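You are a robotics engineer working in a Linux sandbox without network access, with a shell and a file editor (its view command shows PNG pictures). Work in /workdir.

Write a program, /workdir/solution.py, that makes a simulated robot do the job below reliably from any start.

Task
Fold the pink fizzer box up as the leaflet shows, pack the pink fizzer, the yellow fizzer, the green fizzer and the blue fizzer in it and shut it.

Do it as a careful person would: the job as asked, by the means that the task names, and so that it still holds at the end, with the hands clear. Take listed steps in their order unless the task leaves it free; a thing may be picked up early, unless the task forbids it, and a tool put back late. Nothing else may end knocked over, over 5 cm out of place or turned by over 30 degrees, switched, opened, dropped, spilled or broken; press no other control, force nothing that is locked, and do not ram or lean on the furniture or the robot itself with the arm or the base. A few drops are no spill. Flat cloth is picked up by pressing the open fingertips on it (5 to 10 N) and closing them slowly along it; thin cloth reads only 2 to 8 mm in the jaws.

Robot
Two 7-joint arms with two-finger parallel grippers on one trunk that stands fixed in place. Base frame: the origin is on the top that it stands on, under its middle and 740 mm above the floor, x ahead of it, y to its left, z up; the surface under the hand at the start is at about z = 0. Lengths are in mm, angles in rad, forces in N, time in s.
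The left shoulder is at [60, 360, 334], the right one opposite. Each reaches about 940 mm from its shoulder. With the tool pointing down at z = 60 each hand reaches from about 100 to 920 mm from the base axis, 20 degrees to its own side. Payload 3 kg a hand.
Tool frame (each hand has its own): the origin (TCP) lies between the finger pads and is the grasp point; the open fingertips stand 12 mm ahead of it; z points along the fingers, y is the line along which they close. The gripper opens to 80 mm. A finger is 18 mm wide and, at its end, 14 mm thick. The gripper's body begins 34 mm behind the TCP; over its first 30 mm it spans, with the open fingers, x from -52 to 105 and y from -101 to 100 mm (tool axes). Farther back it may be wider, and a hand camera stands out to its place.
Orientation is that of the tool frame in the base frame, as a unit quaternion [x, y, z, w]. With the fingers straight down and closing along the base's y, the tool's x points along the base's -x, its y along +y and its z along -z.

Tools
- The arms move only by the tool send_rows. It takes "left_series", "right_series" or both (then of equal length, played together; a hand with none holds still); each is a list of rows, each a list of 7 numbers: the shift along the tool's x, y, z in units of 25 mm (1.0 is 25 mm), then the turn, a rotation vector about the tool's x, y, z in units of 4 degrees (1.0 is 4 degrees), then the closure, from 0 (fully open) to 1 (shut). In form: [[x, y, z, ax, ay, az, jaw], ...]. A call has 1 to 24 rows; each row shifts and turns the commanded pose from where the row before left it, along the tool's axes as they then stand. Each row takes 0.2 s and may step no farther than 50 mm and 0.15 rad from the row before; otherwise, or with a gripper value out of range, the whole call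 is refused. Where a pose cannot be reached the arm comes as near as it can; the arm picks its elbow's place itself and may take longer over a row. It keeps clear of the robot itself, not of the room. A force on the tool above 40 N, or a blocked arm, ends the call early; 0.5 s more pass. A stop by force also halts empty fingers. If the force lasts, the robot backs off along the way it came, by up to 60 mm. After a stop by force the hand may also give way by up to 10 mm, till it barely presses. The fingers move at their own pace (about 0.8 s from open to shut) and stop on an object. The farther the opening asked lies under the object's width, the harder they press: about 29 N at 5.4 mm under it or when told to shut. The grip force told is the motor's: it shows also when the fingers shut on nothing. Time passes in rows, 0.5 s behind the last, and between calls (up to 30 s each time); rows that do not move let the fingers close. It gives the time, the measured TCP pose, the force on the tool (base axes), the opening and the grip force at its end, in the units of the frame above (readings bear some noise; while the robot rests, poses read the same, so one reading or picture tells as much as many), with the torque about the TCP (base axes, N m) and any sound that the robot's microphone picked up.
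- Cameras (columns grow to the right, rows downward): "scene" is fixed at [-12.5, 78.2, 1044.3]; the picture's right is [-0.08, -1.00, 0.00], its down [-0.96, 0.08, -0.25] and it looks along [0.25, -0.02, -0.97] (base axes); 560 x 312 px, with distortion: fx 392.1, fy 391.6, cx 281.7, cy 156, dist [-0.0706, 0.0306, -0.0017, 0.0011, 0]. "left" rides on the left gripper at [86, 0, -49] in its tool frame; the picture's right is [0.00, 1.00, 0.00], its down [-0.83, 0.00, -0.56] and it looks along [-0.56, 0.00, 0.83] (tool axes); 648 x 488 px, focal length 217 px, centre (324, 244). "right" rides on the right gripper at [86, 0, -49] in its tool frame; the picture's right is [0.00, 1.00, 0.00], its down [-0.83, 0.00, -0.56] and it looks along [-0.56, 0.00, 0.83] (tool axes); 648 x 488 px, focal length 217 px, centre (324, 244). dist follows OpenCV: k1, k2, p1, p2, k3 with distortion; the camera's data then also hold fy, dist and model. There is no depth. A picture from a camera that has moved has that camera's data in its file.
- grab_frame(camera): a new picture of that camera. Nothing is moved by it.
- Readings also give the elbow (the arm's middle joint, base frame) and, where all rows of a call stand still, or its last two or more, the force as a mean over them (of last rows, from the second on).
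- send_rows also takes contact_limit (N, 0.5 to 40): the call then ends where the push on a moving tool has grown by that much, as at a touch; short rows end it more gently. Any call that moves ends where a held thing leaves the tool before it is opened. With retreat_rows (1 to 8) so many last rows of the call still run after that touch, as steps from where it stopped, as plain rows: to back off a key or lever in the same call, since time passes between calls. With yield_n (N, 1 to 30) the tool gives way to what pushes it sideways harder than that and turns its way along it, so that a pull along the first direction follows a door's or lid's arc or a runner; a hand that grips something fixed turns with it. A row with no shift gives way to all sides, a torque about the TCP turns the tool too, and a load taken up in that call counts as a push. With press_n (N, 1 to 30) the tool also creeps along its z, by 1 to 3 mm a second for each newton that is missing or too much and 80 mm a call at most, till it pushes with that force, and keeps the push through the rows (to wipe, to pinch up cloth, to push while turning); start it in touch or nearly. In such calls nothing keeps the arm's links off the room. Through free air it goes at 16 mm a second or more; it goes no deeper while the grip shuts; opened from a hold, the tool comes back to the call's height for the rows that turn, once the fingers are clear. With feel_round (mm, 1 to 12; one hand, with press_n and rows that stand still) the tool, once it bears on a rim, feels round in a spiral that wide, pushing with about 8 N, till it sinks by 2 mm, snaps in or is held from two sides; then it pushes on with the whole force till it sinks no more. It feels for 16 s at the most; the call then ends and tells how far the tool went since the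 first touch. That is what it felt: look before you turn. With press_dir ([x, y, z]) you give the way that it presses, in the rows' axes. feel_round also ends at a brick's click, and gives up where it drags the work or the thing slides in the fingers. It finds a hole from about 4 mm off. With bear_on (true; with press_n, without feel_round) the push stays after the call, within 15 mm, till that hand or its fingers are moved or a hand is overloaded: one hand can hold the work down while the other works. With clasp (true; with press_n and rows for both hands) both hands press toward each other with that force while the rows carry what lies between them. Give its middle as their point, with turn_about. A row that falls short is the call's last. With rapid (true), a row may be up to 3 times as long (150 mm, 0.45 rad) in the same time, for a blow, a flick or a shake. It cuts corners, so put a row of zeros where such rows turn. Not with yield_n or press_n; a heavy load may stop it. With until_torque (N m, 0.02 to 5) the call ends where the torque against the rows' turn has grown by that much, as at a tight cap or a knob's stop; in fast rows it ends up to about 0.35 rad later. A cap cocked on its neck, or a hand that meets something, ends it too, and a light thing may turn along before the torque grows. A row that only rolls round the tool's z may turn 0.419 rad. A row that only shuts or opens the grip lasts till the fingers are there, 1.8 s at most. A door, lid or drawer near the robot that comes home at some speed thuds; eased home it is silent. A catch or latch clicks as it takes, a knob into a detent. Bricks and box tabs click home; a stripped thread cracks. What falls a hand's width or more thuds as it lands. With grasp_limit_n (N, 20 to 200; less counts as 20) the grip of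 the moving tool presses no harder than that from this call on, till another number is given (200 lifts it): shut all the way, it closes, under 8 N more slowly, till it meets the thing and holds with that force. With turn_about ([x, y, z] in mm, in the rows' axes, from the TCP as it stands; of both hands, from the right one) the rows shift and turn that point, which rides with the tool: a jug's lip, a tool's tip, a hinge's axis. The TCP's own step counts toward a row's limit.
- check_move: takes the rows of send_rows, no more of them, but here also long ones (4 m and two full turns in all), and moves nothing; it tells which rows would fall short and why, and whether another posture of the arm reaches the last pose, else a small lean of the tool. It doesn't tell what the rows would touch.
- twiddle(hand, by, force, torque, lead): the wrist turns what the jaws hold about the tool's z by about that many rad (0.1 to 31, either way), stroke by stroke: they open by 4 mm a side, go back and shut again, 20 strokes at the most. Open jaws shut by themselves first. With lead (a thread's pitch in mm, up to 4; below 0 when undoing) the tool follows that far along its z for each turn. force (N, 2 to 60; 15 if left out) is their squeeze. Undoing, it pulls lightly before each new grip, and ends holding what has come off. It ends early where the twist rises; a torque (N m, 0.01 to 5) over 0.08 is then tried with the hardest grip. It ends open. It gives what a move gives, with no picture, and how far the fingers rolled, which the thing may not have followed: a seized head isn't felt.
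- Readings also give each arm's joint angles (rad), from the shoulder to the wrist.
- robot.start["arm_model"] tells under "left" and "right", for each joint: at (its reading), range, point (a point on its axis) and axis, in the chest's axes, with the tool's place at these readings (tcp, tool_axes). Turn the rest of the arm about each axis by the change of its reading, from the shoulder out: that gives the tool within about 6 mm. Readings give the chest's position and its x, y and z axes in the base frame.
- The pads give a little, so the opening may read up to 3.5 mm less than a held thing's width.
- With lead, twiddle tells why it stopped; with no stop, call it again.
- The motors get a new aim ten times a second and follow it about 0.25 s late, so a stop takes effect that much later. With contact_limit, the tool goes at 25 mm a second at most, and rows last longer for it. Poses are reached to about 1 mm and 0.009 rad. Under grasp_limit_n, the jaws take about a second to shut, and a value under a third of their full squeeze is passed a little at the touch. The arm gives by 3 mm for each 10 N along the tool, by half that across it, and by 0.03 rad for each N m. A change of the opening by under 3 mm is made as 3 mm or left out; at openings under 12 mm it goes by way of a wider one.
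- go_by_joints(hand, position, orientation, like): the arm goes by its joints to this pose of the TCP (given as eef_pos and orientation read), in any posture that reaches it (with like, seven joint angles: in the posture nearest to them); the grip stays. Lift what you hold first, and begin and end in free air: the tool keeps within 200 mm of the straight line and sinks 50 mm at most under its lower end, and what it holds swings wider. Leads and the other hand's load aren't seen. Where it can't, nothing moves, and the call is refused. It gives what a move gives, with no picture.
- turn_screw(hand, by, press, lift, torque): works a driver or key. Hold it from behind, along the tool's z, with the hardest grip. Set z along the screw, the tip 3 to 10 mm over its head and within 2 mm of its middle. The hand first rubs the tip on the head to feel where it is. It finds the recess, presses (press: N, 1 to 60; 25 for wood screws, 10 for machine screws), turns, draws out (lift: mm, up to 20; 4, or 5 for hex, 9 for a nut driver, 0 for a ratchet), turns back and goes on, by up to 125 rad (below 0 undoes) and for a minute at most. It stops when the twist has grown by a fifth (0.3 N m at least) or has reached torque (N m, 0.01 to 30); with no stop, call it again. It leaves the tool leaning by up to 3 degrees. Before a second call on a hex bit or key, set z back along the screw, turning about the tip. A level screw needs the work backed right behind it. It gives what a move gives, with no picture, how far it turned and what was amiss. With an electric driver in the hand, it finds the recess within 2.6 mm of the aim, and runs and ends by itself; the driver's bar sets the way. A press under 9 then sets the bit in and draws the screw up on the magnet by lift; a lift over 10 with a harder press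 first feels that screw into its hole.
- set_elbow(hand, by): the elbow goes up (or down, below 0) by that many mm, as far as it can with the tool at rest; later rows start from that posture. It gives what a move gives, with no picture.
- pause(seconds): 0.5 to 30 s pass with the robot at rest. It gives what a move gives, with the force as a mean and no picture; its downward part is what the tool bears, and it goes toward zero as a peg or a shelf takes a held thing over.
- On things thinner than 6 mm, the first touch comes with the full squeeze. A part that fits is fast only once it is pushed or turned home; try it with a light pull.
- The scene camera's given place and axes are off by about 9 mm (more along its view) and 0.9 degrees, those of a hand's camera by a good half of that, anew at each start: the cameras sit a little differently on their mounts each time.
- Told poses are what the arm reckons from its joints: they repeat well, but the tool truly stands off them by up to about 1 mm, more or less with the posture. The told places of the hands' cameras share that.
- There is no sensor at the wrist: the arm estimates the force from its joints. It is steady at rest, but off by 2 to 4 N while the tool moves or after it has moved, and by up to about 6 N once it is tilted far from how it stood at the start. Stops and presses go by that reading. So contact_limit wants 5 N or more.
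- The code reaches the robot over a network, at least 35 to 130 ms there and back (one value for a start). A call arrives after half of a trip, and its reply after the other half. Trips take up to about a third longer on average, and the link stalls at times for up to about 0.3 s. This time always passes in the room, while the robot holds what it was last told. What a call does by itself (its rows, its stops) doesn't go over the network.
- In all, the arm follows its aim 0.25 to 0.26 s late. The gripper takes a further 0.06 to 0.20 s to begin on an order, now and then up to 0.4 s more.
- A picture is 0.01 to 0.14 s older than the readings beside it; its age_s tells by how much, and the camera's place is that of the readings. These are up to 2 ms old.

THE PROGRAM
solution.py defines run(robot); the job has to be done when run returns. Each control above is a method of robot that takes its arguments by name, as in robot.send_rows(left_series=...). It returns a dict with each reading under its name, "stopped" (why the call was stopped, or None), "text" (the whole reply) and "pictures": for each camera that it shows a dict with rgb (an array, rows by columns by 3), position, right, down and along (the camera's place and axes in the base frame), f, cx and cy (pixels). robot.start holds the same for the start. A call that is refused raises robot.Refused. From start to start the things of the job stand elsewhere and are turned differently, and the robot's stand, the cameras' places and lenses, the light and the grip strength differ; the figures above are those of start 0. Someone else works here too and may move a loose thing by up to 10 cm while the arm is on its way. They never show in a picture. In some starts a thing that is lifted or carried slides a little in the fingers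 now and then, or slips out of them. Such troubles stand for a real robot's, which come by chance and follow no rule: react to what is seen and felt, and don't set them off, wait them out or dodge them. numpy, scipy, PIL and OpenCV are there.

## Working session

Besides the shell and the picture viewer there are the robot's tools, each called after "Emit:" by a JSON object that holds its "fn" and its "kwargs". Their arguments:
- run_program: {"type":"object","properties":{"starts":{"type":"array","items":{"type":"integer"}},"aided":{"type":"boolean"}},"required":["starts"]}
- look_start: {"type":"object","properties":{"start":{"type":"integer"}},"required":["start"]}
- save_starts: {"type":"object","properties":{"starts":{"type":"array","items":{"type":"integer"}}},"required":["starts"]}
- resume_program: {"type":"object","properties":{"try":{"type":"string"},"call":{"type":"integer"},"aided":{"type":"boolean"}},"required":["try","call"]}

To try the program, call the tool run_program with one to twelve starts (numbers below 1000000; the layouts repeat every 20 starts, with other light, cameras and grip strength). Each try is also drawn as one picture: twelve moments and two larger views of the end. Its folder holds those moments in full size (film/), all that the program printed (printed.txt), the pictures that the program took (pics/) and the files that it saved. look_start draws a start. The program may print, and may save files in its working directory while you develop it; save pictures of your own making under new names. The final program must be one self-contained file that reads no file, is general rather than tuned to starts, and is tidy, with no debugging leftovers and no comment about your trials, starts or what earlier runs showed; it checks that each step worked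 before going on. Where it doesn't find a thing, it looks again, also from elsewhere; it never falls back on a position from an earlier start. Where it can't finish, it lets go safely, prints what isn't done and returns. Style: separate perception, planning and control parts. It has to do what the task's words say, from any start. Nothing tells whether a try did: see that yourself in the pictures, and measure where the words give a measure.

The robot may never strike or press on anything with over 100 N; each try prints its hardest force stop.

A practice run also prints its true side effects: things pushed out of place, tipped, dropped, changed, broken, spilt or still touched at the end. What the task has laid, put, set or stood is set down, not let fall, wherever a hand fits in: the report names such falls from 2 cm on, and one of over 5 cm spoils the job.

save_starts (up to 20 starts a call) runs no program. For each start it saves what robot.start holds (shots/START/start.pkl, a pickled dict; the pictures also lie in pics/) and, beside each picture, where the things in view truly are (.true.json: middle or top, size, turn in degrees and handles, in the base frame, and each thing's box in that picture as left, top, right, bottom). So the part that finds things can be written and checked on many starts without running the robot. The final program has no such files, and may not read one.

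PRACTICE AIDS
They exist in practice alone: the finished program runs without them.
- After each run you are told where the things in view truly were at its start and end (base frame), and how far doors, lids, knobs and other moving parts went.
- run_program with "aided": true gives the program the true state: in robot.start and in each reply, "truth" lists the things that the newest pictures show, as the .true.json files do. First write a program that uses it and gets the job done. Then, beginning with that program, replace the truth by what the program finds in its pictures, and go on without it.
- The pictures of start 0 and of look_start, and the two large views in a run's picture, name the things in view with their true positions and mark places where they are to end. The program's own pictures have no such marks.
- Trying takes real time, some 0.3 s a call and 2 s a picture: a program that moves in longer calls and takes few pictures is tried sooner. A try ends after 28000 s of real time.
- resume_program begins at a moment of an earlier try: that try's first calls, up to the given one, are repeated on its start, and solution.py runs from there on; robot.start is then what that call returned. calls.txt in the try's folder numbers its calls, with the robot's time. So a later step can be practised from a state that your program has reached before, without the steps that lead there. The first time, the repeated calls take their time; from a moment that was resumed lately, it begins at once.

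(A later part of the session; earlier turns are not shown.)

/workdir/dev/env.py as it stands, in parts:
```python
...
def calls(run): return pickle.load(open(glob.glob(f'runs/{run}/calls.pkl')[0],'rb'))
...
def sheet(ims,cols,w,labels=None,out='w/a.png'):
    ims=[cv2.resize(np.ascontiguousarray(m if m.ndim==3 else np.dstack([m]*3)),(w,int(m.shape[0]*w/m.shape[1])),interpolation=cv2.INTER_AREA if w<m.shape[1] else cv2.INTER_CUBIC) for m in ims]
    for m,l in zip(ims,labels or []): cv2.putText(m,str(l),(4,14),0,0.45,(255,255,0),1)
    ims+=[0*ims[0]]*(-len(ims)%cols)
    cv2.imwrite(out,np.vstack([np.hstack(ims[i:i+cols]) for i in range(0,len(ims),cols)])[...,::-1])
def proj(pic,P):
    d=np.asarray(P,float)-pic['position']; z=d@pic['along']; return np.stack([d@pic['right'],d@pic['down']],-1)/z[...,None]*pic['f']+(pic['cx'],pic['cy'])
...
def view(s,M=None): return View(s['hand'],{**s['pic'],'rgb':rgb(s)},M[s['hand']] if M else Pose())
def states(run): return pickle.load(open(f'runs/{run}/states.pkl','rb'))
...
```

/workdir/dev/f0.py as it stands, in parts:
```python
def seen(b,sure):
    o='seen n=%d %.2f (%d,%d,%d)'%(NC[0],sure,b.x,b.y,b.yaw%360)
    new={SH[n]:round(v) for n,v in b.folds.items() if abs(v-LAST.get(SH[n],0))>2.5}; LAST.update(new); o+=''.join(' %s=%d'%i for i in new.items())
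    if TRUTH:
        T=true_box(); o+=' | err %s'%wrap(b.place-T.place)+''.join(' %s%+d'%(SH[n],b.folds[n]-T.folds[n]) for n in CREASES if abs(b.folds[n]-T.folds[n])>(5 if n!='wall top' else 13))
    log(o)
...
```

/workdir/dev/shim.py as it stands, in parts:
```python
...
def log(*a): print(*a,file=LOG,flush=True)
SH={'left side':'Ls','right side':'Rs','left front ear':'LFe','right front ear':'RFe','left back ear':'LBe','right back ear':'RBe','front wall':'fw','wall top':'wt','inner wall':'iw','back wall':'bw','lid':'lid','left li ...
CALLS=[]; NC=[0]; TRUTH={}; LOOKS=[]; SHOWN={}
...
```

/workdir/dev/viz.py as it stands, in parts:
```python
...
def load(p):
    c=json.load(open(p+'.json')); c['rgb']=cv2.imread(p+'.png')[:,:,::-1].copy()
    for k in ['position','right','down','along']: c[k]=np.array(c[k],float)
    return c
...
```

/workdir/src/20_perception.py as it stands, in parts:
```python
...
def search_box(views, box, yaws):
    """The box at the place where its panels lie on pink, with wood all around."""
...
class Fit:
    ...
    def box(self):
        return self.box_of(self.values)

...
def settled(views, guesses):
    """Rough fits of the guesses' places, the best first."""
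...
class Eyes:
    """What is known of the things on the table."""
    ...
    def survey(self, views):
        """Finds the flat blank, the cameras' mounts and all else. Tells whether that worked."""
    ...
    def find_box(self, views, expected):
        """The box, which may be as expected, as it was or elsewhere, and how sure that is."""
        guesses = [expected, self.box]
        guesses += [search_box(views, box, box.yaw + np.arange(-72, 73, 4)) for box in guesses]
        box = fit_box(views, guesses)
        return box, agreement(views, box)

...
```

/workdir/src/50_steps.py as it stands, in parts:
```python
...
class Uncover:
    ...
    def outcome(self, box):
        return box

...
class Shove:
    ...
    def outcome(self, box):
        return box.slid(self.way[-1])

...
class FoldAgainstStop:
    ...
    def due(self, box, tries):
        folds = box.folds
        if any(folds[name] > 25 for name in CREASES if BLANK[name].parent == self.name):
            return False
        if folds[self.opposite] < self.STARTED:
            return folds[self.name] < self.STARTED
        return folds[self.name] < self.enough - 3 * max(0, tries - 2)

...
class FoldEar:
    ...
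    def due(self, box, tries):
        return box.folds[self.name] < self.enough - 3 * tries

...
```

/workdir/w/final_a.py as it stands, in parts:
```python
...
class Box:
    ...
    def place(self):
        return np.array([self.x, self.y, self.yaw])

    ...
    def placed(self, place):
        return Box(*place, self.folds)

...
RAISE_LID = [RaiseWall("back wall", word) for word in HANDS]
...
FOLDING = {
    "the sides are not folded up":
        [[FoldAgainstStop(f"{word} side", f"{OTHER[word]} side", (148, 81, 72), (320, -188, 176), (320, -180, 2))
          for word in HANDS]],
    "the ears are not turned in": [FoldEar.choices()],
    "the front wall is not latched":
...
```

```bash
cd /workdir && ls runs/116_start141/pics | head -8; cat runs/116_start141/pics/$(ls runs/116_start141/pics | grep json | head -1); cat dev/env.py; python3 - <<'EOF'
import itertools
L=[l.split() for l in open('/workdir/runs/116_start141/calls.txt')]
k=0;o=[]
for n,g in itertools.groupby(L,key=lambda l:l[3]):
    g=list(g)
    if n=='grab_frame': k+=len(g); o.append('[P%d n%s t%s]'%(k,g[-1][0],g[-1][1].split('.')[0]))
    else: o.append(n[0]+str(len(g)))
print(' '.join(o))
EOF
```

```text
000_left.json
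000_left.png
000_right.json
000_right.png
000_scene.json
000_scene.png
005_left.json
005_left.png
{"position": [280.3, 545.5, 348.8], "right": [-0.0007, 1.0, 0.0006], "down": [0.8274, 0.0003, 0.5616], "along": [0.5616, 0.0009, -0.8274], "f": 216.7, "cx": 324.0, "cy": 244.0, "age_s": 0.028}import glob,sys,os,pickle
os.environ['OPENBLAS_NUM_THREADS']='1'
os.chdir('/workdir'); sys.path.insert(0,'dev')
exec(compile(''.join(open(f).read() for f in sorted(glob.glob('src/[1-6]*.py')))+open('dev/shim.py').read().replace("open('log.txt','w')","sys.stdout").replace("'shots.pkl'","os.devnull").replace("'looks.pkl'","os.devnull"),'solution.py','exec'))
from lay import layout
def start(s): return pickle.load(open(f'shots/{s}/start.pkl','rb'))
def world(s):
    T=layout(s); P=Planner(start(s)); P.set_obstacles(true_obstacles(T)); t=T['pink fizzer box']
    return P,Box(*t['centre'][:2],t['yaw'])
class W:
    def __init__(s,st,f={}): s.st,s.f=st if isinstance(st,list) else [st],f
    def ok(s,P,b):
        b=b.folded(s.f); return any(P.cast(b.frame,t.roles(b),SP[0]) for t in s.st)
def fmap(P,b,steps,fds,xs=range(480,239,-30),ys=range(90,-241,-30)):
    from multiprocessing import Pool
    global _cell
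    FL=Floor(P.obstacles.data,b)
    def _cell(a):
        c=replace(b,x=a[0],y=a[2],yaw=a[1]+90)
        return '.' if FL.room[FL.cells(c.place)]<15 else '%x'%sum(2**i for i,s in enumerate(steps) if s.ok(P,c))
    with Pool(2) as p:
        for x in xs: print(x,*[''.join(p.map(_cell,[(x,fd,y) for y in ys])) for fd in fds])
def desc(c):
    return '--' if not c else '%s%s,%s/%d'%(c[0].hand[0],mn(c[0].manner),mn(c[1].manner),arm_gaps(c[0].spheres[2:],c[1].spheres[2:]).min())
def explain(P,b,roles): return [[len(P.courses(h,[b.frame@r.frame@k for k in r.keys],r.manners)) for h in HANDS] for r in roles]
SP=[2]
def why(P,hand,keys,manner):
    arm=P.arms[hand]; out=[]
    for k in [entry_over(hand,keys[0])]+keys:
        q=arm.postures(held(k,manner),90); n0=len(q)
        q=q[(abs(q[:,0]-.8)<1.7)&(abs(q[:,2])<1.3)&(abs(q[:,4])<1.75)]
        if not len(q): out.append('%d/0'%n0); continue
        m=arm.margin(q); r=P.clearance(arm.spheres(q)); i=np.argmax(np.minimum(m*100,r)); 
        j=np.argmin(np.minimum(q[i]-arm.limits[:,0],arm.limits[:,1]-q[i]))
        out.append('%d/%d m%.2f(j%d) r%.0f'%(n0,len(q),m[i],j+1,min(r[i],99)))
    return out
class FakeDrive:
    reading={'time_s':0}
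    def picture(s,c): return {}
def eyes_of(s):
    TRUTH.clear(); TRUTH.update(layout(s)); e=TrueEyes({}); e.look(FakeDrive()); return e
READY={n:90. for n in CREASES}|{'back wall':40,'lid':10,'lid flap':60}
def calls(run): return pickle.load(open(glob.glob(f'runs/{run}/calls.pkl')[0],'rb'))
def find(run,n):
    L=[l.split() for l in open(f'runs/{run}/calls.txt')]; return sum('grab' not in ' '.join(l) for l in L if l[0].isdigit() and 0<int(l[0])<=n)-1
def show(run,n,a=-2,b=2):
    C=calls(run); P,_=world(int(run.split('start')[1])%20); i0=find(run,n)
    for i in range(i0+a,min(len(C),i0+b)):
        k,kw,q,p=C[i]; S={h:P.arms[h].spheres(q[h]) for h in HANDS}
        D=np.linalg.norm(S['left'][:,None]-S['right'],axis=2)-Arm.RADII[:,None]-Arm.RADII; a=np.unravel_index(D.argmin(),D.shape)
        T=cKDTree(TRUNK); tr={h:(T.query(S[h])[0]-Arm.RADII)[3:] for h in HANDS}
        print(i-i0,k,''.join(x[0] for x in kw if 'series' in x) or kw.get('hand'),'gap %.0f'%D.min(),int(a[0]),int(a[1]),*['%s %s q%s tr%.0f(%d)'%(h[0],p[h][0].round().astype(int),np.array2string(q[h],precision=2),tr[h].min(),tr[h].argmin()+3) for h in HANDS])
def shots(run):
    f=open(f'runs/{run}/shots.pkl','rb'); out=[]
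    while True:
        try: out.append(pickle.load(f))
        except EOFError: return out
def boxof(T):
    TRUTH.clear(); TRUTH.update(T); return true_box()
def rgb(s): return cv2.imdecode(s['pic']['rgb'],1)
def sheet(ims,cols,w,labels=None,out='w/a.png'):
    ims=[cv2.resize(np.ascontiguousarray(m if m.ndim==3 else np.dstack([m]*3)),(w,int(m.shape[0]*w/m.shape[1])),interpolation=cv2.INTER_AREA if w<m.shape[1] else cv2.INTER_CUBIC) for m in ims]
    for m,l in zip(ims,labels or []): cv2.putText(m,str(l),(4,14),0,0.45,(255,255,0),1)
    ims+=[0*ims[0]]*(-len(ims)%cols)
    cv2.imwrite(out,np.vstack([np.hstack(ims[i:i+cols]) for i in range(0,len(ims),cols)])[...,::-1])
def proj(pic,P):
    d=np.asarray(P,float)-pic['position']; z=d@pic['along']; return np.stack([d@pic['right'],d@pic['down']],-1)/z[...,None]*pic['f']+(pic['cx'],pic['cy'])
def crop(s,im=None,size=500,m=12):
    p=proj(s['pic'],boxof(s['truth']).edge_points(20)).clip(0,(648,488)); c=(p.min(0)+p.max(0))/2; h=np.ptp(p,axis=0).max()/2+m
    k=size/2/h; M=np.array([[k,0,size/2-k*c[0]],[0,k,size/2-k*c[1]]])
    return cv2.warpAffine(rgb(s) if im is None else im,M,(size,size),flags=cv2.INTER_CUBIC),M
def exact(T):
    "the true box, its place refined from the panels' rounded middles"
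    b=boxof(T); 
    if max(map(abs,b.folds.values()))>1: return b
    mid={'lid':(0,186),'lid flap':(0,272.7),'front wall':(0,-95.5),'back wall':(0,95.5),'left side':(-103.2,0),'right side':(103.2,0),'wall top':(0,-120.5)}
    P=[((0,0),T['pink fizzer box']['centre'][:2])]+[(m,T['pink fizzer box '+n]['centre'][:2]) for n,m in mid.items() if 'pink fizzer box '+n in T]
    f=lambda v:np.concatenate([on_table(*v).apply((*m,0))[:2]-c for m,c in P])
    return b.placed(least_squares(f,b.place,loss='cauchy').x)
def view(s,M=None): return View(s['hand'],{**s['pic'],'rgb':rgb(s)},M[s['hand']] if M else Pose())
def states(run): return pickle.load(open(f'runs/{run}/states.pkl','rb'))
def eyes_at(run,n):
    S=states(run)[n]; e=Eyes(); e.mounts={h:Pose(*m) for h,m in S['mounts'].items()}; e.box=Box(*S['box']); e.tray_rim,e.fixed,e.fizzers=S['tray_rim'],S['fixed'],dict(S['fizzers'])
    e.unsure=set(); P=Planner(start(int(run.split('start')[1])%20)); P.set_obstacles(e.obstacles); return e,P
def plan(obst,boxes,extra=(),k=.4):
    im=np.full((int(900*k),int(1500*k),3),255,np.uint8); px=lambda p:(int((800-p[1])*k),int((800-p[0])*k))
    for p in obst: cv2.circle(im,px(p),1,(0,0,0) if p[2]<70 else (170,170,170),-1)
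    for p in extra: cv2.circle(im,px(p),1,(255,0,0),-1)
    for i,b in enumerate(boxes):
        c=[(220,0,0),(0,160,0),(0,0,255),(200,150,0),(200,0,200),(0,180,180)][i%6]
        for p in b.edge_points(4): im[min(px(p)[1],len(im)-1),px(p)[0]]=c
    return im
def drift(run):
    "aim minus measured after each call, with the call's number"
    C=calls(run); L=[int(l.split()[0]) for l in open(f'runs/{run}/calls.txt') if l.split()[0].isdigit() and 'grab' not in l and int(l.split()[0])>0]
    halts={int(x) for x in re.findall(r'HALT n=(\d+)',open(f'runs/{run}/log.txt').read())}; aim=None; out=[]
    for n,(k,kw,q,p,*_) in zip(L,C):
        if aim is None or n in halts: aim={h:Pose(*p[h]) for h in HANDS}
        elif 'position' in kw: aim[kw['hand']]=Pose(kw['position'],Rotation.from_quat(kw['orientation']).as_matrix())
        else:
            for h in HANDS:
                for r in kw.get(h+'_series',[]): aim[h]=aim[h]@Pose(np.array(r[:3])*25,turn(np.array(r[3:6]),4))
        out.append((n,k,kw.get('hand'),{h:aim[h].p-p[h][0] for h in HANDS},{h:p[h][0] for h in HANDS},{h:np.degrees(np.linalg.norm(spin_between(aim[h],Pose(*p[h])))) for h in HANDS}))
    return out
s1 g2 [P2 n5 t5] g2 [P4 n9 t10] g2 [P6 n13 t16] g2 [P8 n17 t22] g2 s1 [P9 n21 t36] s6 g2 [P11 n31 t52] g2 s1 [P12 n35 t63] s6 g2 [P14 n45 t80] g2 s1 [P15 n49 t87] s6 g1 [P17 n58 t97] g3 s1 [P19 n64 t106] s17 g3 [P21 n86 t149] g2 s1 [P23 n91 t160] s14 p1 s4 g2 [P25 n114 t217] g2 s1 [P27 n119 t229] s4 p1 s4 g3 [P29 n133 t267] g2 s1 [P31 n138 t277] s4 p1 s3 g2 [P33 n150 t306] g2 s1 [P35 n155 t320] s5 p1 s3 g2 [P37 n168 t351] g2 s1 [P38 n172 t360] s9 g2 [P40 n185 t379] g2 s1 [P42 n190 t388] s5 p1 s3 g2 [P44 n203 t420] g2 s1 [P46 n208 t432] s4 p1 s3 g2 [P48 n220 t462] g2 s1 [P49 n224 t473] s9 g2 [P51 n237 t489] g2 s1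 [P53 n242 t499] s13 g2 [P55 n259 t528] g2 s1 [P57 n264 t540] s28 g2 [P59 n296 t590] g2 s1 [P60 n300 t600] s9 g2 [P62 n313 t618] g2 s1 [P63 n317 t626] s9 g2 [P65 n330 t644] g2 s1 [P67 n335 t653] s17 g3 [P69 n357 t699] g2 s1 [P71 n362 t709] s26 p1 s4 g2 [P73 n397 t791] g3 s1 [P75 n403 t803] s5 p1 s4 g3 [P77 n418 t841] g2 s1 [P78 n422 t851] s9 g2 [P80 n435 t866] g2 s1 [P81 n439 t875] s9 g2 [P83 n452 t892] g2 s1 [P85 n457 t901] s12 p1 s4 g2 [P87 n478 t953] g2 s1 [P88 n482 t962] s9 g2 [P90 n495 t979] g2 s1 [P92 n500 t987] s8 p1 s5 g2 [P94 n518 t1026] g2 s1 [P95 n522 t1038] s9 g2 [P97 n535 t1055] g2 s1 [P98 n539 t1066] s12 g2 [P100 n555 t1097] g2 s1 [P101 n559 t1107] s11 g2 [P103 n574 t1137] g2 s1 [P104 n578 t1148] s11 g2 [P106 n593 t1179] g2 s1 [P107 n597 t1190] s11 g2 [P109 n612 t1220] g2 s1 [P110 n616 t1230] s9 g2 [P112 n629 t1247] g2 s1 [P114 n634 t1255] s7 g2 [P116 n645 t1272] g2 s1 [P118 n650 t1284] s14 g2 [P120 n668 t1318] g2 s1 [P121 n672 t1328] s1 g1 [P123 n676 t1332] g2 s6 g1 [P125 n687 t1351] g2 s1 [P126 n691 t1357] s1 g1 [P128 n695 t1361] g2 s10 g1 [P130 n710 t1381] g2 s1 [P132 n715 t1392] s5 g2 [P134 n724 t1404] g2 s1 [P136 n729 t1415] s8 p1 s5 g2 [P138 n747 t1454] g2 s1 [P140 n752 t1465] s8 p1 s5 g2 [P142 n770 t1505] g2 s1 [P144 n775 t1515] s8 p1 s5 g2 [P146 n793 t1556] g2 s1 [P147 n797 t1563] s1 g2 [P149 n802 t1567] g2 s10 g2 [P151 n818 t1589] g2 s1 [P153 n823 t1599] s8 p1 s5 g2 [P155 n841 t1638] g2 s1 [P157 n846 t1649] s8 p1 s5 g2 [P159 n864 t1688] s1
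```

```bash
cd /workdir && cat >> dev/env.py <<'EOF'
import json
def pics(run,a=1,b=10**6):
    out=[]
    for f in sorted(glob.glob(f'runs/{run}/pics/*.json'),key=lambda f:int(os.path.basename(f).split('_')[0])):
        n,h=os.path.basename(f)[:-5].split('_')
        if a<=int(n)<=b and h!='scene': out.append((int(n),h,{**json.load(open(f)),'rgb':cv2.imread(f[:-4]+'png')[...,::-1].copy()}))
    return out
def around_pt(pic,c,r=170,size=420,gain=1.6):
    p=proj(pic,np.array(c,float)); h=r*pic['f']/np.linalg.norm(np.subtract(c,pic['position'])); k=size/2/h
    im=cv2.warpAffine(pic['rgb'],np.array([[k,0,size/2-k*p[0]],[0,k,size/2-k*p[1]]]),(size,size),flags=cv2.INTER_CUBIC)
    return np.uint8((im*gain).clip(0,255))
EOF
cat > dev/t.py <<'EOF'
from env import *
P=pics('116_start141',475,720)
print([(n,h) for n,h,_ in P])
sel=[p for p in P if p[0] in (478,479,500,501,518,519,634,635,645,646,668,669)]
sheet([around_pt(p,(325,-170,30),190) for n,h,p in sel],4,400,[f'{n}{h}' for n,h,p in sel])
EOF
python3 dev/t.py
```

```text
[(486, 'left'), (487, 'right'), (492, 'left'), (504, 'left'), (505, 'right'), (509, 'right'), (510, 'left'), (531, 'left'), (532, 'right'), (536, 'left'), (549, 'left'), (550, 'right'), (554, 'right'), (555, 'left'), (573, 'left'), (574, 'right'), (578, 'left'), (590, 'left'), (591, 'right'), (595, 'right'), (611, 'left'), (612, 'right'), (616, 'right'), (631, 'left'), (632, 'right'), (636, 'right'), (650, 'left'), (651, 'right'), (656, 'right'), (670, 'left'), (671, 'right'), (675, 'right'), (687, 'left'), (688, 'right'), (693, 'right'), (694, 'left'), (704, 'left'), (705, 'right'), (709, 'right'), (710, 'left')]Traceback (most recent call last):
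  File "/workdir/dev/t.py", line 5, in <module>
    sheet([around_pt(p,(325,-170,30),190) for n,h,p in sel],4,400,[f'{n}{h}' for n,h,p in sel])
    ~~~~~^^^^^^^^^^^^^^^^^^^^^^^^^^^^^^^^^^^^^^^^^^^^^^^^^^^^^^^^^^^^^^^^^^^^^^^^^^^^^^^^^^^^^^
  File "/workdir/dev/env.py", line 64, in sheet
    ims+=[0*ims[0]]*(-len(ims)%cols)
            ~~~^^^
IndexError: list index out of range
```

View /workdir/w/a.png

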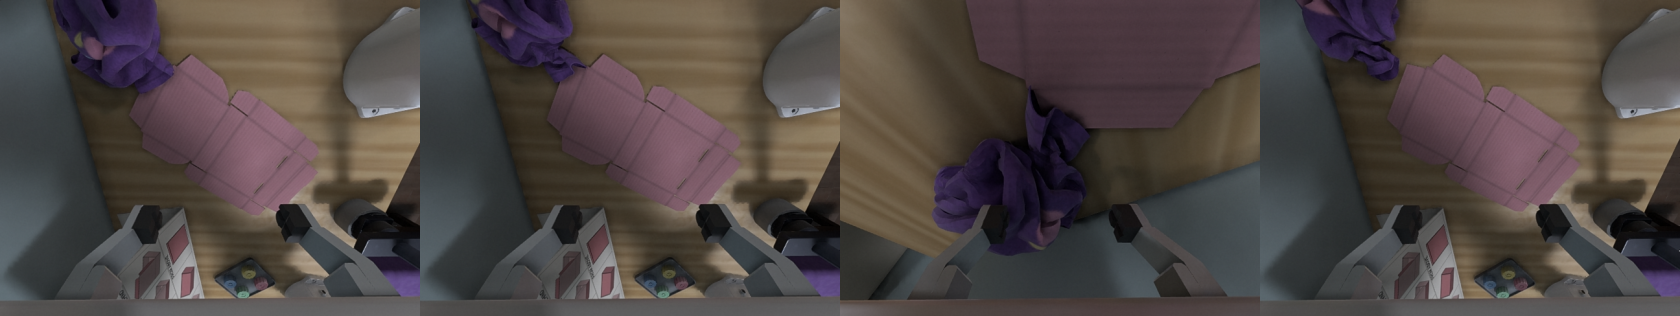

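```bash
cd /workdir && cat > dev/t.py <<'EOF'
from env import *
P=pics('116_start141'); print(len(P))
sel=[(i,*P[i-1]) for i in (87,90,91,92,93,94,111,112,115,116,119,120)]
sheet([around_pt(p,(325,-150,30),200) for i,n,h,p in sel],4,400,[f'{i}{h}' for i,n,h,p in sel])
EOF
python3 dev/t.py
```

```text
159
```

View /workdir/w/a.png

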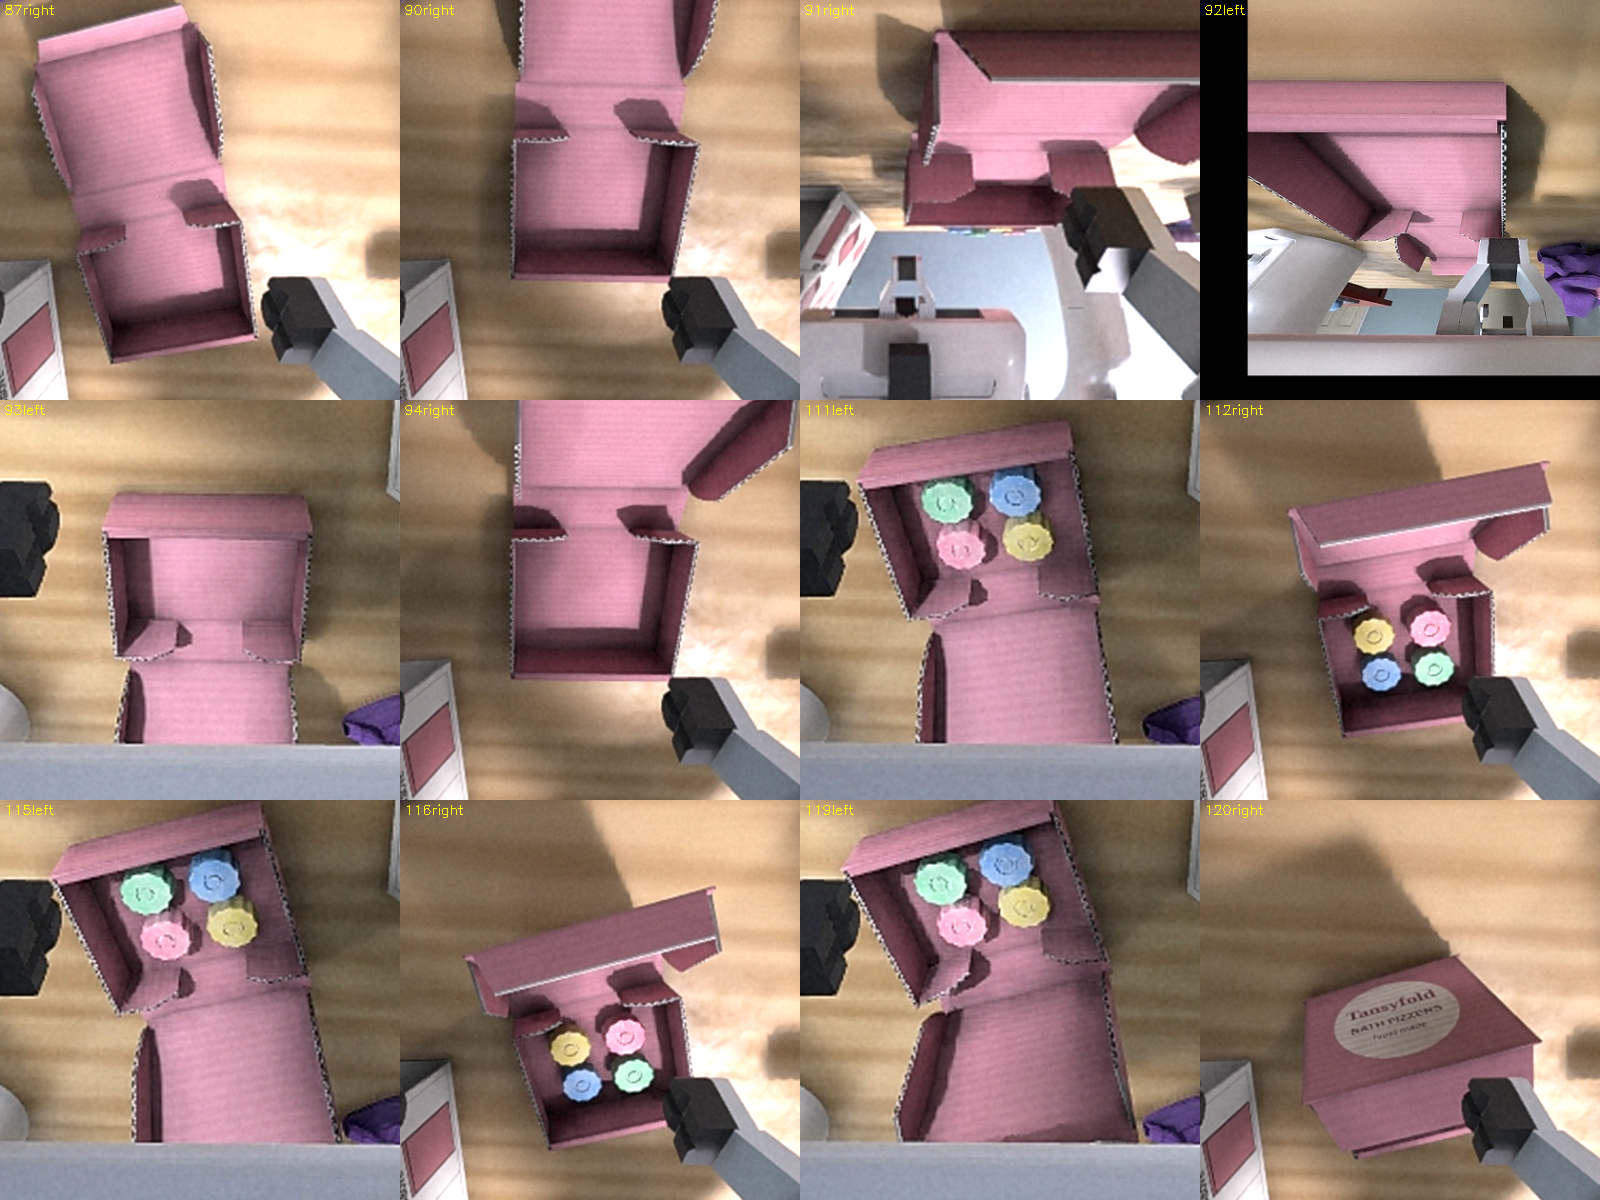

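```bash
cd /workdir && cat > dev/t.py <<'EOF'
from env import *
P=pics('116_start141'); e=Eyes()
print(e.survey([e.view(h,p) for n,h,p in P[:8]]))
ex={21:{'left side':21},25:{'left side':21,'right side':81},29:{'left side':81,'right side':81}}
steps=[s for g in FOLDING.values() for gg in g for s in gg]+RAISE_LID
for i in (11,14,17,21,25,29,33,37,40,44,48,51,55,59,62,65,69,73,77,80,83,87,90,94,97,100,112,116,120):
    V=[e.view(h,p) for n,h,p in P[i-2:i]]
    G=[e.box]+[s.outcome(e.box) for s in steps if s.due(e.box,0)]
    G=list({tuple(g.folds.values()):g for g in G}.values())
    b0=search_box(V,e.box,e.box.yaw+np.arange(-72,73,4))
    f=settled(V,G+[g.placed(b0.place) for g in G])[0]
    b,s=e.find_box(V,f.box); e.box=b; NC[0]=i; seen(b,s)
EOF
python3 dev/t.py; grep -h "^seen" runs/115_*/log.txt | grep -o "[LR]Be=[0-9]*\|[LR]Be[+-][0-9]*" | tr '\n' ' '; echo; grep -h -A6 "== raising the back" runs/115_*/log.txt | grep "raised\|seen" | cut -c1-190
```

```text
True
LBe=90 RBe=90 RBe=90 LBe=90 LBe=93 RBe=93 LBe=90 RBe=94 LBe=90 RBe=93 LBe=86 RBe=90 LBe=90 RBe=90 RBe=86 LBe=87 RBe=90 LBe=90 RBe=90 LBe=90 RBe=90 LBe=87 RBe=93 LBe=90 LBe=90 RBe=90 LBe=87 LBe=91 LBe=90 RBe=90 RBe=87 LBe=87 RBe=94 
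  raised r[ -8.2  91.9 145.5] w80 F[ 0 -1  2] l[-0.  10.2 17.6] w3 F[1 3 4] bw=64 lid=44 box=344,-127,2/179/0
seen n=529 0.98 (342,-127,179) bw=42 lid=9 fl=65 Rw=94 Lw=91 | err [-1.6 -0.1  0.4] bw+10 lid-12 Rw+6
  raised r[ -8.1  91.7 145.6] w80 F[ 2 -2 -1] l[ 1.  10.7 16.4] w3 F[1 2 0] bw=81 lid=23 box=333,-133,2/-178/0
seen n=430 0.98 (333,-133,182) bw=41 lid=8 | err [0.2 0.8 0.1]
  raised r[ -7.7  91.9 145.8] w80 F[2 1 2] l[-0.2 10.4 16.4] w3 F[0 2 1] bw=83 lid=19 box=333,-133,2/177/0
seen n=512 0.98 (332,-132,176) bw=40 lid=9 | err [-0.6  0.1 -0.4]
  raised r[ -7.9  92.3 145.1] w80 F[-1  2  0] l[-0.3 10.5 15.9] w3 F[-1 -1  0] bw=82 lid=21 LBe=89
seen n=485 0.98 (345,-131,175) bw=41 lid=8 | err [ 0.8 -0.7 -0. ]
  raised r[ -7.9  91.4 145.5] w80 F[3 2 0] l[ 0.4 10.4 16.3] w3 F[ 2  1 -1] bw=84 lid=17 LBe=89 box=336,-130,2/-178/0
seen n=536 0.98 (335,-131,181) bw=40 lid=9 | err [-0.4 -1.7 -0.3] iw-6
  raised r[ -8.3  91.9 144.9] w80 F[2 0 2] l[-0.2 10.  16.7] w3 F[-1  0 -2] bw=83 lid=18 box=333,-107,2/-171/0
seen n=507 0.98 (333,-108,189) bw=42 lid=7 | err [ 0.9 -1.4  0.4]
  raised r[ -8.3  91.7 145.4] w80 F[0 0 2] l[ 0.3 10.5 16.1] w2 F[ 0  1 -2] bw=84 lid=16 LBe=89
seen n=535 0.98 (324,-128,185) bw=41 lid=8 Rw=91 | err [-1.3 -1.4  0.1]
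  raised r[ -8.1  91.5 145.6] w80 F[2 0 1] l[-0.1 10.3 16.9] w3 F[ 1 -1 -1] bw=80 lid=24 box=346,-120,2/-179/0
seen n=469 0.98 (346,-120,180) wt=95 bw=42 lid=8 | err [ 0.4 -0.3 -0.3]
  raised r[ -8.1  92.1 145.5] w79 F[4 3 3] l[ 0.4 10.6 16.6] w2 F[-2  1 -2] bw=82 lid=22 LBe=89
seen n=505 0.98 (339,-131,182) bw=42 lid=8 LBe=90 | err [ 0.4 -1.2  0.1]
  raised r[ -8.2  91.7 145.7] w80 F[-1  2 -1] l[-0.2 10.1 16. ] w3 F[0 2 1] bw=85 lid=16 box=335,-113,2/-169/0
seen n=661 0.98 (336,-115,190) wt=94 bw=41 lid=8 fl=60 | err [ 1.4 -1.4 -0.4]
  raised r[ -8.2  92.1 145.5] w80 F[1 0 1] l[ 0.3 10.3 16.7] w3 F[1 2 0] bw=80 lid=23 box=334,-116,2/-178/0
seen n=497 0.98 (334,-115,182) bw=41 lid=8 | err [0.6 0.2 0.1]
  raised r[ -8.   92.  145.6] w80 F[0 0 3] l[-0.1 10.3 16.2] w3 F[0 1 2] bw=84 lid=16 LBe=89 box=341,-120,2/-177/0
seen n=568 0.98 (340,-121,182) iw=91 bw=41 lid=6 fl=62 | err [-0.2 -1.2 -0.3]Traceback (most recent call last):
  File "/workdir/dev/t.py", line 12, in <module>
    b,s=e.find_box(V,f.box); e.box=b; NC[0]=i; seen(b,s)
                                               ^^^^
NameError: name 'seen' is not defined. Did you mean: 'sheet'?
```

```bash
cd /workdir && cat > dev/t.py <<'EOF'
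from env import *
P=pics('116_start141'); e=Eyes()
print(e.survey([e.view(h,p) for n,h,p in P[:8]]))
steps=[s for g in FOLDING.values() for gg in g for s in gg]+RAISE_LID
LAST={}
for i in (11,14,17,21,25,29,33,37,40,44,48,51,55,59,62,65,69,73,77,80,83,87,90,94,97,100,112,116,120):
    V=[e.view(h,p) for n,h,p in P[i-2:i]]
    G=[e.box]+[s.outcome(e.box) for s in steps if s.due(e.box,0)]
    G=list({tuple(g.folds.values()):g for g in G}.values())
    b0=search_box(V,e.box,e.box.yaw+np.arange(-72,73,4))
    f=settled(V,G+[g.placed(b0.place) for g in G])[0]
    b,s=e.find_box(V,f.box); e.box=b
    new={SH[n]:round(v) for n,v in b.folds.items() if abs(v-LAST.get(SH[n],0))>1.5}; LAST.update(new)
    print(i,'%.2f'%s,b.place.round(),new,flush=True)
EOF
python3 dev/t.py; grep -h "  ear " runs/11[45]_*/log.txt | grep -o "[LR]Be=[0-9]*" | tr '\n' ' '
```

```text
True
11 0.99 [ 314. -186.  382.] {}
14 0.99 [ 339. -183.  371.] {}
17 0.99 [ 319. -184.  367.] {}
21 0.99 [ 325. -181.  366.] {'Ls': 21}
25 0.98 [ 319. -178.  368.] {'Rs': 81, 'Ls': 18}
29 0.98 [ 319. -178.  367.] {'Ls': 84}
33 0.99 [ 320. -178.  367.] {'Rs': 74, 'RFe': 85}
37 0.99 [ 325. -179.  369.] {'Rs': 80, 'Ls': 77, 'LBe': 90}
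40 0.99 [ 326. -180.  441.] {'Ls': 85}
44 0.99 [ 326. -180.  440.] {'Rs': 75, 'RBe': 90, 'Ls': 81}
48 0.99 [ 327. -180.  441.] {'Ls': 78, 'LFe': 85}
51 0.99 [ 351. -162.  448.] {'Ls': 83}
55 0.99 [ 351. -162.  448.] {'fw': 31}
59 0.99 [ 352. -162.  448.] {'fw': 90, 'wt': 86, 'iw': 94, 'Rs': 90, 'RFe': 90, 'Ls': 90, 'LFe': 90}
62 0.99 [354. -98. 470.] {}
65 0.99 [319.  -0. 539.] {'wt': 92}
69 0.99 [305.   5. 542.] {'fw': 88, 'iw': 88, 'Lw': 18}
73 0.99 [321.  10. 539.] {'wt': 94, 'Rw': 91}
77 0.98 [319.  11. 539.] {'Lw': 88}
80 0.99 [362. -31. 553.] {'Lw': 91}
83 0.99 [353. -46. 553.] {}
87 0.99 [353. -44. 553.] {'fl': 62}
90 0.99 [ 331. -140.  539.] {}
94 0.97 [ 331. -141.  540.] {'bw': 42, 'lid': 9, 'fl': 52, 'Rw': 108}
97 0.95 [331. -76. 550.] {'bw': 44, 'lid': 7, 'fl': 63, 'Rw': 111}
100 0.95 [331. -77. 550.] {}
112 0.95 [313. -80. 551.] {'Rw': 114}
116 0.94 [314. -67. 556.] {'lid': 9, 'Rw': 103}
120 0.87 [312. -56. 558.] {'wt': 101, 'iw': 86, 'lid': 42, 'fl': 94, 'RBe': 102, 'Rw': 93, 'LBe': 95}
LBe= LBe=151 RBe=148 RBe=88 RBe= LBe=151 RBe=148 LBe= LBe=151 RBe=154 LBe= RBe=152 RBe=90 LBe=144 LBe= LBe=150 RBe=151 RBe=90 LBe= LBe=145 RBe=156 RBe=92 LBe= LBe=152 RBe=148 RBe=88 LBe= LBe=149 RBe=153 RBe=91 LBe= LBe=151 RBe=148 RBe=88 RBe= LBe=154 RBe=152 RBe=90 LBe= LBe=151 RBe=146 RBe=87 LBe= LBe=145 RBe=154 RBe=91 LBe= LBe=151 RBe=152 LBe= RBe=154 RBe=92 LBe=153 LBe= LBe=148 RBe=158 LBe=88 LBe= LBe=147 RBe=154 LBe= LBe=144 RBe=154 LBe= LBe=150 RBe=147 RBe=87 LBe= LBe=144 RBe=153 RBe=91 LBe= LBe=150 RBe=152 RBe=90 LBe= LBe=146 RBe=154 RBe=91 LBe= LBe=148 RBe=148 LBe= LBe=150 RBe=147 LBe= LBe=144 RBe=155 RBe=92 
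```

```bash
cd /workdir && cat > dev/t2.py <<'EOF'
from env import *
for r in sorted(glob.glob('runs/11[0-5]_*/states.pkl')+glob.glob('runs/10[89]_*/states.pkl')):
    run=r.split('/')[1]; S=states(run); L=open(f'runs/{run}/log.txt').read()
    m=re.search(r'== raising the back wall.*?raised .*?\n(?:.*\n)*?seen n=(\d+)',L,re.S) if '== raising the back wall' in L else None
    ks=sorted(S); 
    g=lambda k,n:S[k]['truth'].get('pink fizzer box '+n,{}).get('now',-1)
    k1=next((k for k in ks if g(k,'back wall')+g(k,'lid')>15),None)
    if k1 is None or ks.index(k1)==0: continue
    k0=ks[ks.index(k1)-1]
    rs=re.search(r'== raising the back wall(?:.*\n)*?  raised .*?(bw=\d+ lid=\d+)',L)
    print(run,'true',[round(g(k0,n)) for n in('left back ear','right back ear','left side','right side')],'seen',[round(S[k0]['box'][3][n]) for n in('left back ear','right back ear')],rs and rs[1],'after',[round(g(k1,n)) for n in('back wall','lid')],[round(S[k1]['box'][3][n]) for n in('back wall','lid')])
EOF
sed -i '/^    m=re.search/d' dev/t2.py; timeout 300 python3 dev/t2.py
```

```text
108_start60 true [88, 86, 89, 90] seen [87, 87] bw=80 lid=23 after [40, 10] [40, 10]
108_start61 true [90, 87, 90, 91] seen [90, 90] bw=90 lid=9 after [45, 0] [41, 5]
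108_start68 true [89, 90, 90, 89] seen [90, 93] bw=90 lid=9 after [44, 0] [41, 6]
108_start69 true [88, 91, 90, 89] seen [90, 93] bw=84 lid=17 after [41, 7] [42, 7]
108_start70 true [85, 91, 89, 90] seen [87, 93] bw=84 lid=17 after [41, 7] [42, 6]
108_start72 true [86, 92, 90, 89] seen [87, 93] bw=84 lid=17 after [42, 7] [42, 7]
108_start75 true [86, 89, 90, 89] seen [87, 90] bw=86 lid=14 after [42, 5] [42, 7]
108_start76 true [90, 91, 90, 89] seen [90, 94] bw=82 lid=21 after [40, 9] [41, 10]
108_start77 true [90, 87, 90, 90] seen [90, 90] bw=81 lid=22 after [40, 10] [41, 9]
108_start79 true [90, 88, 90, 89] seen [90, 90] bw=81 lid=22 after [40, 10] [41, 9]
109_start82 true [90, 88, 90, 89] seen [90, 90] bw=81 lid=23 after [40, 10] [41, 9]
109_start83 true [89, 92, 90, 89] seen [90, 94] bw=85 lid=16 after [42, 6] [42, 7]
109_start85 true [88, 89, 89, 90] seen [90, 90] bw=11 lid=96 after [0, 47] [25, 19]
109_start86 true [87, 91, 90, 90] seen [87, 90] bw=83 lid=20 after [41, 9] [41, 8]
109_start87 true [88, 91, 90, 90] seen [90, 93] bw=85 lid=16 after [42, 6] [41, 7]
109_start89 true [84, 90, 90, 89] seen [86, 90] bw=84 lid=17 after [42, 7] [42, 7]
109_start91 true [90, 88, 90, 89] seen [90, 90] bw=84 lid=18 after [41, 7] [43, 6]
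109_start93 true [92, 87, 90, 89] seen [93, 87] bw=81 lid=22 after [40, 10] [40, 9]
109_start94 true [91, 87, 90, 89] seen [93, 90] bw=83 lid=18 after [41, 8] [41, 8]
109_start95 true [86, 94, 90, 90] seen [87, 95] bw=84 lid=19 after [41, 8] [43, 6]
114_start100 true [89, 88, 89, 90] seen [90, 90] bw=82 lid=21 after [40, 9] [41, 9]
114_start101 true [89, 87, 90, 90] seen [90, 87] bw=82 lid=21 after [40, 9] [41, 8]
114_start104 true [89, 91, 90, 89] seen [90, 92] bw=85 lid=16 after [42, 6] [41, 8]
114_start106 true [89, 89, 90, 90] seen [90, 90] bw=82 lid=21 after [41, 9] [41, 8]
114_start110 true [86, 92, 90, 90] seen [87, 93] bw=83 lid=18 after [41, 8] [40, 9]
114_start111 true [90, 87, 90, 89] seen [90, 90] bw=84 lid=17 after [41, 7] [40, 9]
114_start113 true [88, 90, 90, 89] seen [90, 90] bw=84 lid=18 after [40, 7] [40, 8]
114_start115 true [90, 88, 89, 90] seen [90, 90] bw=85 lid=14 after [42, 5] [40, 8]
114_start117 true [91, 90, 89, 90] seen [93, 90] bw=83 lid=18 after [41, 8] [41, 8]
114_start118 true [89, 86, 90, 89] seen [90, 88] bw=82 lid=19 after [40, 8] [43, 5]
114_start119 true [86, 90, 90, 89] seen [87, 90] bw=84 lid=17 after [41, 7] [42, 7]
115_start122 true [89, 90, 90, 90] seen [90, 90] bw=64 lid=44 after [31, 22] [42, 9]
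115_start123 true [91, 91, 90, 89] seen [93, 90] bw=81 lid=23 after [40, 10] [41, 8]
115_start125 true [88, 93, 89, 90] seen [90, 94] bw=83 lid=19 after [41, 8] [40, 9]
115_start127 true [87, 92, 90, 90] seen [90, 93] bw=82 lid=21 after [40, 9] [41, 8]
115_start128 true [85, 91, 90, 89] seen [86, 92] bw=84 lid=17 after [42, 7] [40, 9]
115_start129 true [88, 87, 90, 89] seen [90, 86] bw=83 lid=18 after [41, 8] [42, 7]
115_start132 true [85, 90, 90, 89] seen [87, 90] bw=84 lid=16 after [41, 7] [41, 8]
115_start133 true [89, 90, 90, 89] seen [90, 90] bw=80 lid=24 after [40, 11] [42, 8]
115_start134 true [87, 91, 90, 89] seen [87, 93] bw=82 lid=22 after [40, 9] [42, 8]
115_start135 true [88, 87, 90, 89] seen [90, 90] bw=85 lid=16 after [42, 6] [41, 8]
115_start136 true [89, 86, 90, 89] seen [90, 87] bw=80 lid=23 after [40, 10] [41, 8]
115_start138 true [85, 92, 90, 90] seen [87, 94] bw=84 lid=16 after [41, 6] [41, 6]
```

```bash
cd /workdir && for r in 109_start85 115_start122 115_start123; do echo "#### $r"; grep -B2 -A9 "== raising the back" runs/$r/log.txt | cut -c1-190 | head -40; done; tail -22 runs/109_start85/log.txt | cut -c1-190; diff <(sed -n '/^class RaiseWall/,/^class RollFront/p' src_109/50_steps.py) <(sed -n '/^class RaiseWall/,/^class RollFront/p' src/50_steps.py)
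```

```text
#### 109_start85
  dragged l[63.4 70.2 16. ] w3 F[ 0 -1  0] fl=61 box=309,-118,2/-178/0
seen n=555 0.98 (308,-118,182) | err [-1.  -0.9  0.1]
== raising the back wall  ra la
   gap 223 l m0.75 room 48 r m0.34 room 72
   stayed [ 2.5  0.4 -0.6] 0.95
  lifted [305.0, -51.0, 29.0] [326.0, -381.0, 21.0]
  raised r[ -7.9  91.  145.8] w80 F[0 1 5] l[ 2.6  9.1 29. ] w3 F[ 0  7 28] bw=11 lid=96 fl=63 LBe=103 box=310,-112,2/-178/0
   resync left [ 2.3 -1.1 13. ] [ 1.6  1.6 -0.1] 0.2
   resync left [ -2.4   1.6 -13. ] [-0.8  1.1 -1.1] 0.1
seen n=578 0.95 (310,-113,182) bw=25 lid=19 Rw=113 | err [-0.9 -0.6  0.4] bw+25 lid-27 Rw+19
   fizzers p[ 107 -400] y[  62 -340] g[  48 -446] b[   2 -386]
   slide 118 3 to [332.1 -64.6 198.4] in 1 tested 18 3 level 0.8 22
--
  dragged l[18.6 13.8 24.9] w3 F[-1 -2  0] box=323,-130,2/179/0
seen n=631 0.90 (322,-130,178) bw=15 lid=32 Rw=108 Lw=94 | err [-0.4 -0.5 -0.6] bw+15 lid-14 Rw+14
== raising the back wall  ra la
   gap 205 l m0.83 room 55 r m0.32 room 78
   stayed [-0.5 -1.1 -1.4] 0.92
  lifted [324.0, -62.0, 53.0] [317.0, -337.0, 118.0]
  raised r[ -7.7  91.9 145.4] w80 F[0 1 2] l[-0.2 10.9 16.5] w3 F[ 2  3 -1] bw=9 lid=98 LBe=115 box=322,-129,2/178/0
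seen n=654 0.98 (321,-128,177) bw=0 lid=19 Rw=95 | err [-0.2 -1.7 -0. ]
   fizzers p[31 24] y[ 100 -349] g[  94 -456] b[  44 -399]
== raising the back wall  ra la
   gap 211 l m0.83 room 56 r m0.31 room 80
   stayed [ 1.6 -0.  -0.3] 0.92
  lifted [324.0, -60.0, 53.0] [314.0, -377.0, 94.0]
  raised r[ -7.7  91.4 146.1] w80 F[0 2 2] l[-0.7 10.7 16. ] w3 F[-1  2  0] bw=13 lid=95 LBe=112 box=321,-127,2/178/0
seen n=677 0.98 (321,-126,177) | err [-0.8 -1.5 -0.3]
   fizzers p[30 25] y[ 101 -347] g[  95 -453] b[  45 -397]
== raising the back wall  ra la
   gap 167 l m0.83 room 54 r m0.30 room 82
   stayed [ 1.9  0.6 -0.7] 0.89
  lifted [324.0, -57.0, 54.0] [310.0, -374.0, 92.0]
  raised r[ -7.9  92.  145.8] w80 F[1 0 3] l[ 0.  10.6 16. ] w3 F[ 2  3 -2] LBe=115 box=321,-124,2/177/0
seen n=700 0.98 (319,-124,177) | err [-1.1 -1.8 -0.6]
   fizzers p[29 25] y[ 102 -344] g[  97 -451] b[  46 -395]
== raising the back wall  ra la
   gap 186 l m0.83 room 54 r m0.30 room 83
   stayed [ 2.2  1.5 -0.6] 0.92
  lifted [323.0, -56.0, 54.0] [309.0, -373.0, 93.0]
#### 115_start122
  dragged r[40.4 80.9 16.2] w3 F[0 1 0] fl=63 box=345,-128,2/180/0
seen n=506 0.97 (343,-127,179) | err [-1.3  0.3 -0.5]
== raising the back wall  ra la
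   gap 210 l m0.86 room 71 r m0.40 room 101
   stayed [ 1.6  0.9 -0.7] 0.95
  lifted [344.0, -61.0, 43.0] [348.0, -391.0, 28.0]
  raised r[ -8.2  91.9 145.5] w80 F[ 0 -1  2] l[-0.  10.2 17.6] w3 F[1 3 4] bw=64 lid=44 box=344,-127,2/179/0
seen n=529 0.98 (342,-127,179) bw=42 lid=9 fl=65 Rw=94 Lw=91 | err [-1.6 -0.1  0.4] bw+10 lid-12 Rw+6
   fizzers p[  61 -432] y[   8 -479] g[ 114 -482] b[  62 -542]
   slide 42 2 to [342.9 -78.8 187.4] in 1 tested 9 1 level 0.8 22
== dragging the box to where the arms have room [  0.  -48.3   8. ] rc la
   gap 98 l m0.44 room inf r m0.45 room 80
#### 115_start123
  dragged r[ -44.2 -115.2   15.7] w3 F[ 0 -1 -1] fl=61 box=332,-134,2/-178/0
seen n=407 0.99 (332,-133,182) | err [0.2 0.6 0.2]
== raising the back wall  ra la
   gap 231 l m0.84 room inf r m0.43 room 103
   stayed [ 0.3  0.2 -0.3] 0.96
  lifted [330.0, -66.0, 54.0] [342.0, -397.0, 44.0]
  raised r[ -8.1  91.7 145.6] w80 F[ 2 -2 -1] l[ 1.  10.7 16.4] w3 F[1 2 0] bw=81 lid=23 box=333,-133,2/-178/0
seen n=430 0.98 (333,-133,182) bw=41 lid=8 | err [0.2 0.8 0.1]
   fizzers p[   3 -326] y[ -31 -392] g[  72 -362] b[  33 -429]
   slide 45 2 to [331.2 -79.2 182.1] in 1 tested 14 1 level 0.8 22
== dragging the box to where the arms have room [  0. -54.   0.] rc la
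   gap 110 l m0.44 room inf r m0.42 room inf
== raising the back wall  ra la
   gap 186 l m0.83 room 54 r m0.30 room 83
   stayed [ 2.2  1.5 -0.6] 0.92
  lifted [323.0, -56.0, 54.0] [309.0, -373.0, 93.0]
  raised r[ -7.7  91.8 146. ] w80 F[-1  3  4] l[ 0.1 10.6 16.1] w3 F[ 0  4 -3] box=320,-122,2/177/0
seen n=723 0.98 (319,-122,176) | err [-0.4 -1.5 -0.1]
   fizzers p[30 25] y[ 104 -341] g[ 100 -448] b[  49 -392]
== raising the back wall  ra la
   gap 190 l m0.82 room 54 r m0.29 room 85
   stayed [ 1.6  0.7 -0.5] 0.93
  lifted [323.0, -53.0, 53.0] [306.0, -370.0, 94.0]
  raised r[ -7.8  91.4 146.1] w80 F[1 0 3] l[ 0.1 10.6 15.9] w3 F[ 0  3 -2] box=320,-120,2/177/0
seen n=746 0.98 (318,-120,176) | err [-0.1 -1.3 -0.5]
   fizzers p[29 26] y[ 106 -338] g[ 103 -445] b[  51 -390]
== raising the back wall  ra la
   gap 195 l m0.81 room 53 r m0.28 room 88
   stayed [ 1.3  0.5 -0.2] 0.95
  lifted [323.0, -51.0, 54.0] [303.0, -368.0, 93.0]
  raised r[ -7.5  92.1 145.2] w80 F[1 1 3] l[-0.2 10.2 16.7] w3 F[1 2 0] bw=11 lid=97 box=319,-117,2/176/0
seen n=769 0.98 (317,-117,175) | err [-1.1 -0.8 -0. ]
   fizzers p[30 24] y[ 108 -335] g[ 105 -442] b[  53 -387]
GIVE UP raising the back wall did not work
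41c41,44
<         together({holder: [self.pinch], worker: arc[:1]}, step=4)
---
>         try:
>             together({holder: [self.pinch], worker: arc[:1]}, step=4, contact_limit=18)
>         except Halted as halt:
>             raise Trouble("the box has slid in the fingers") from halt
```

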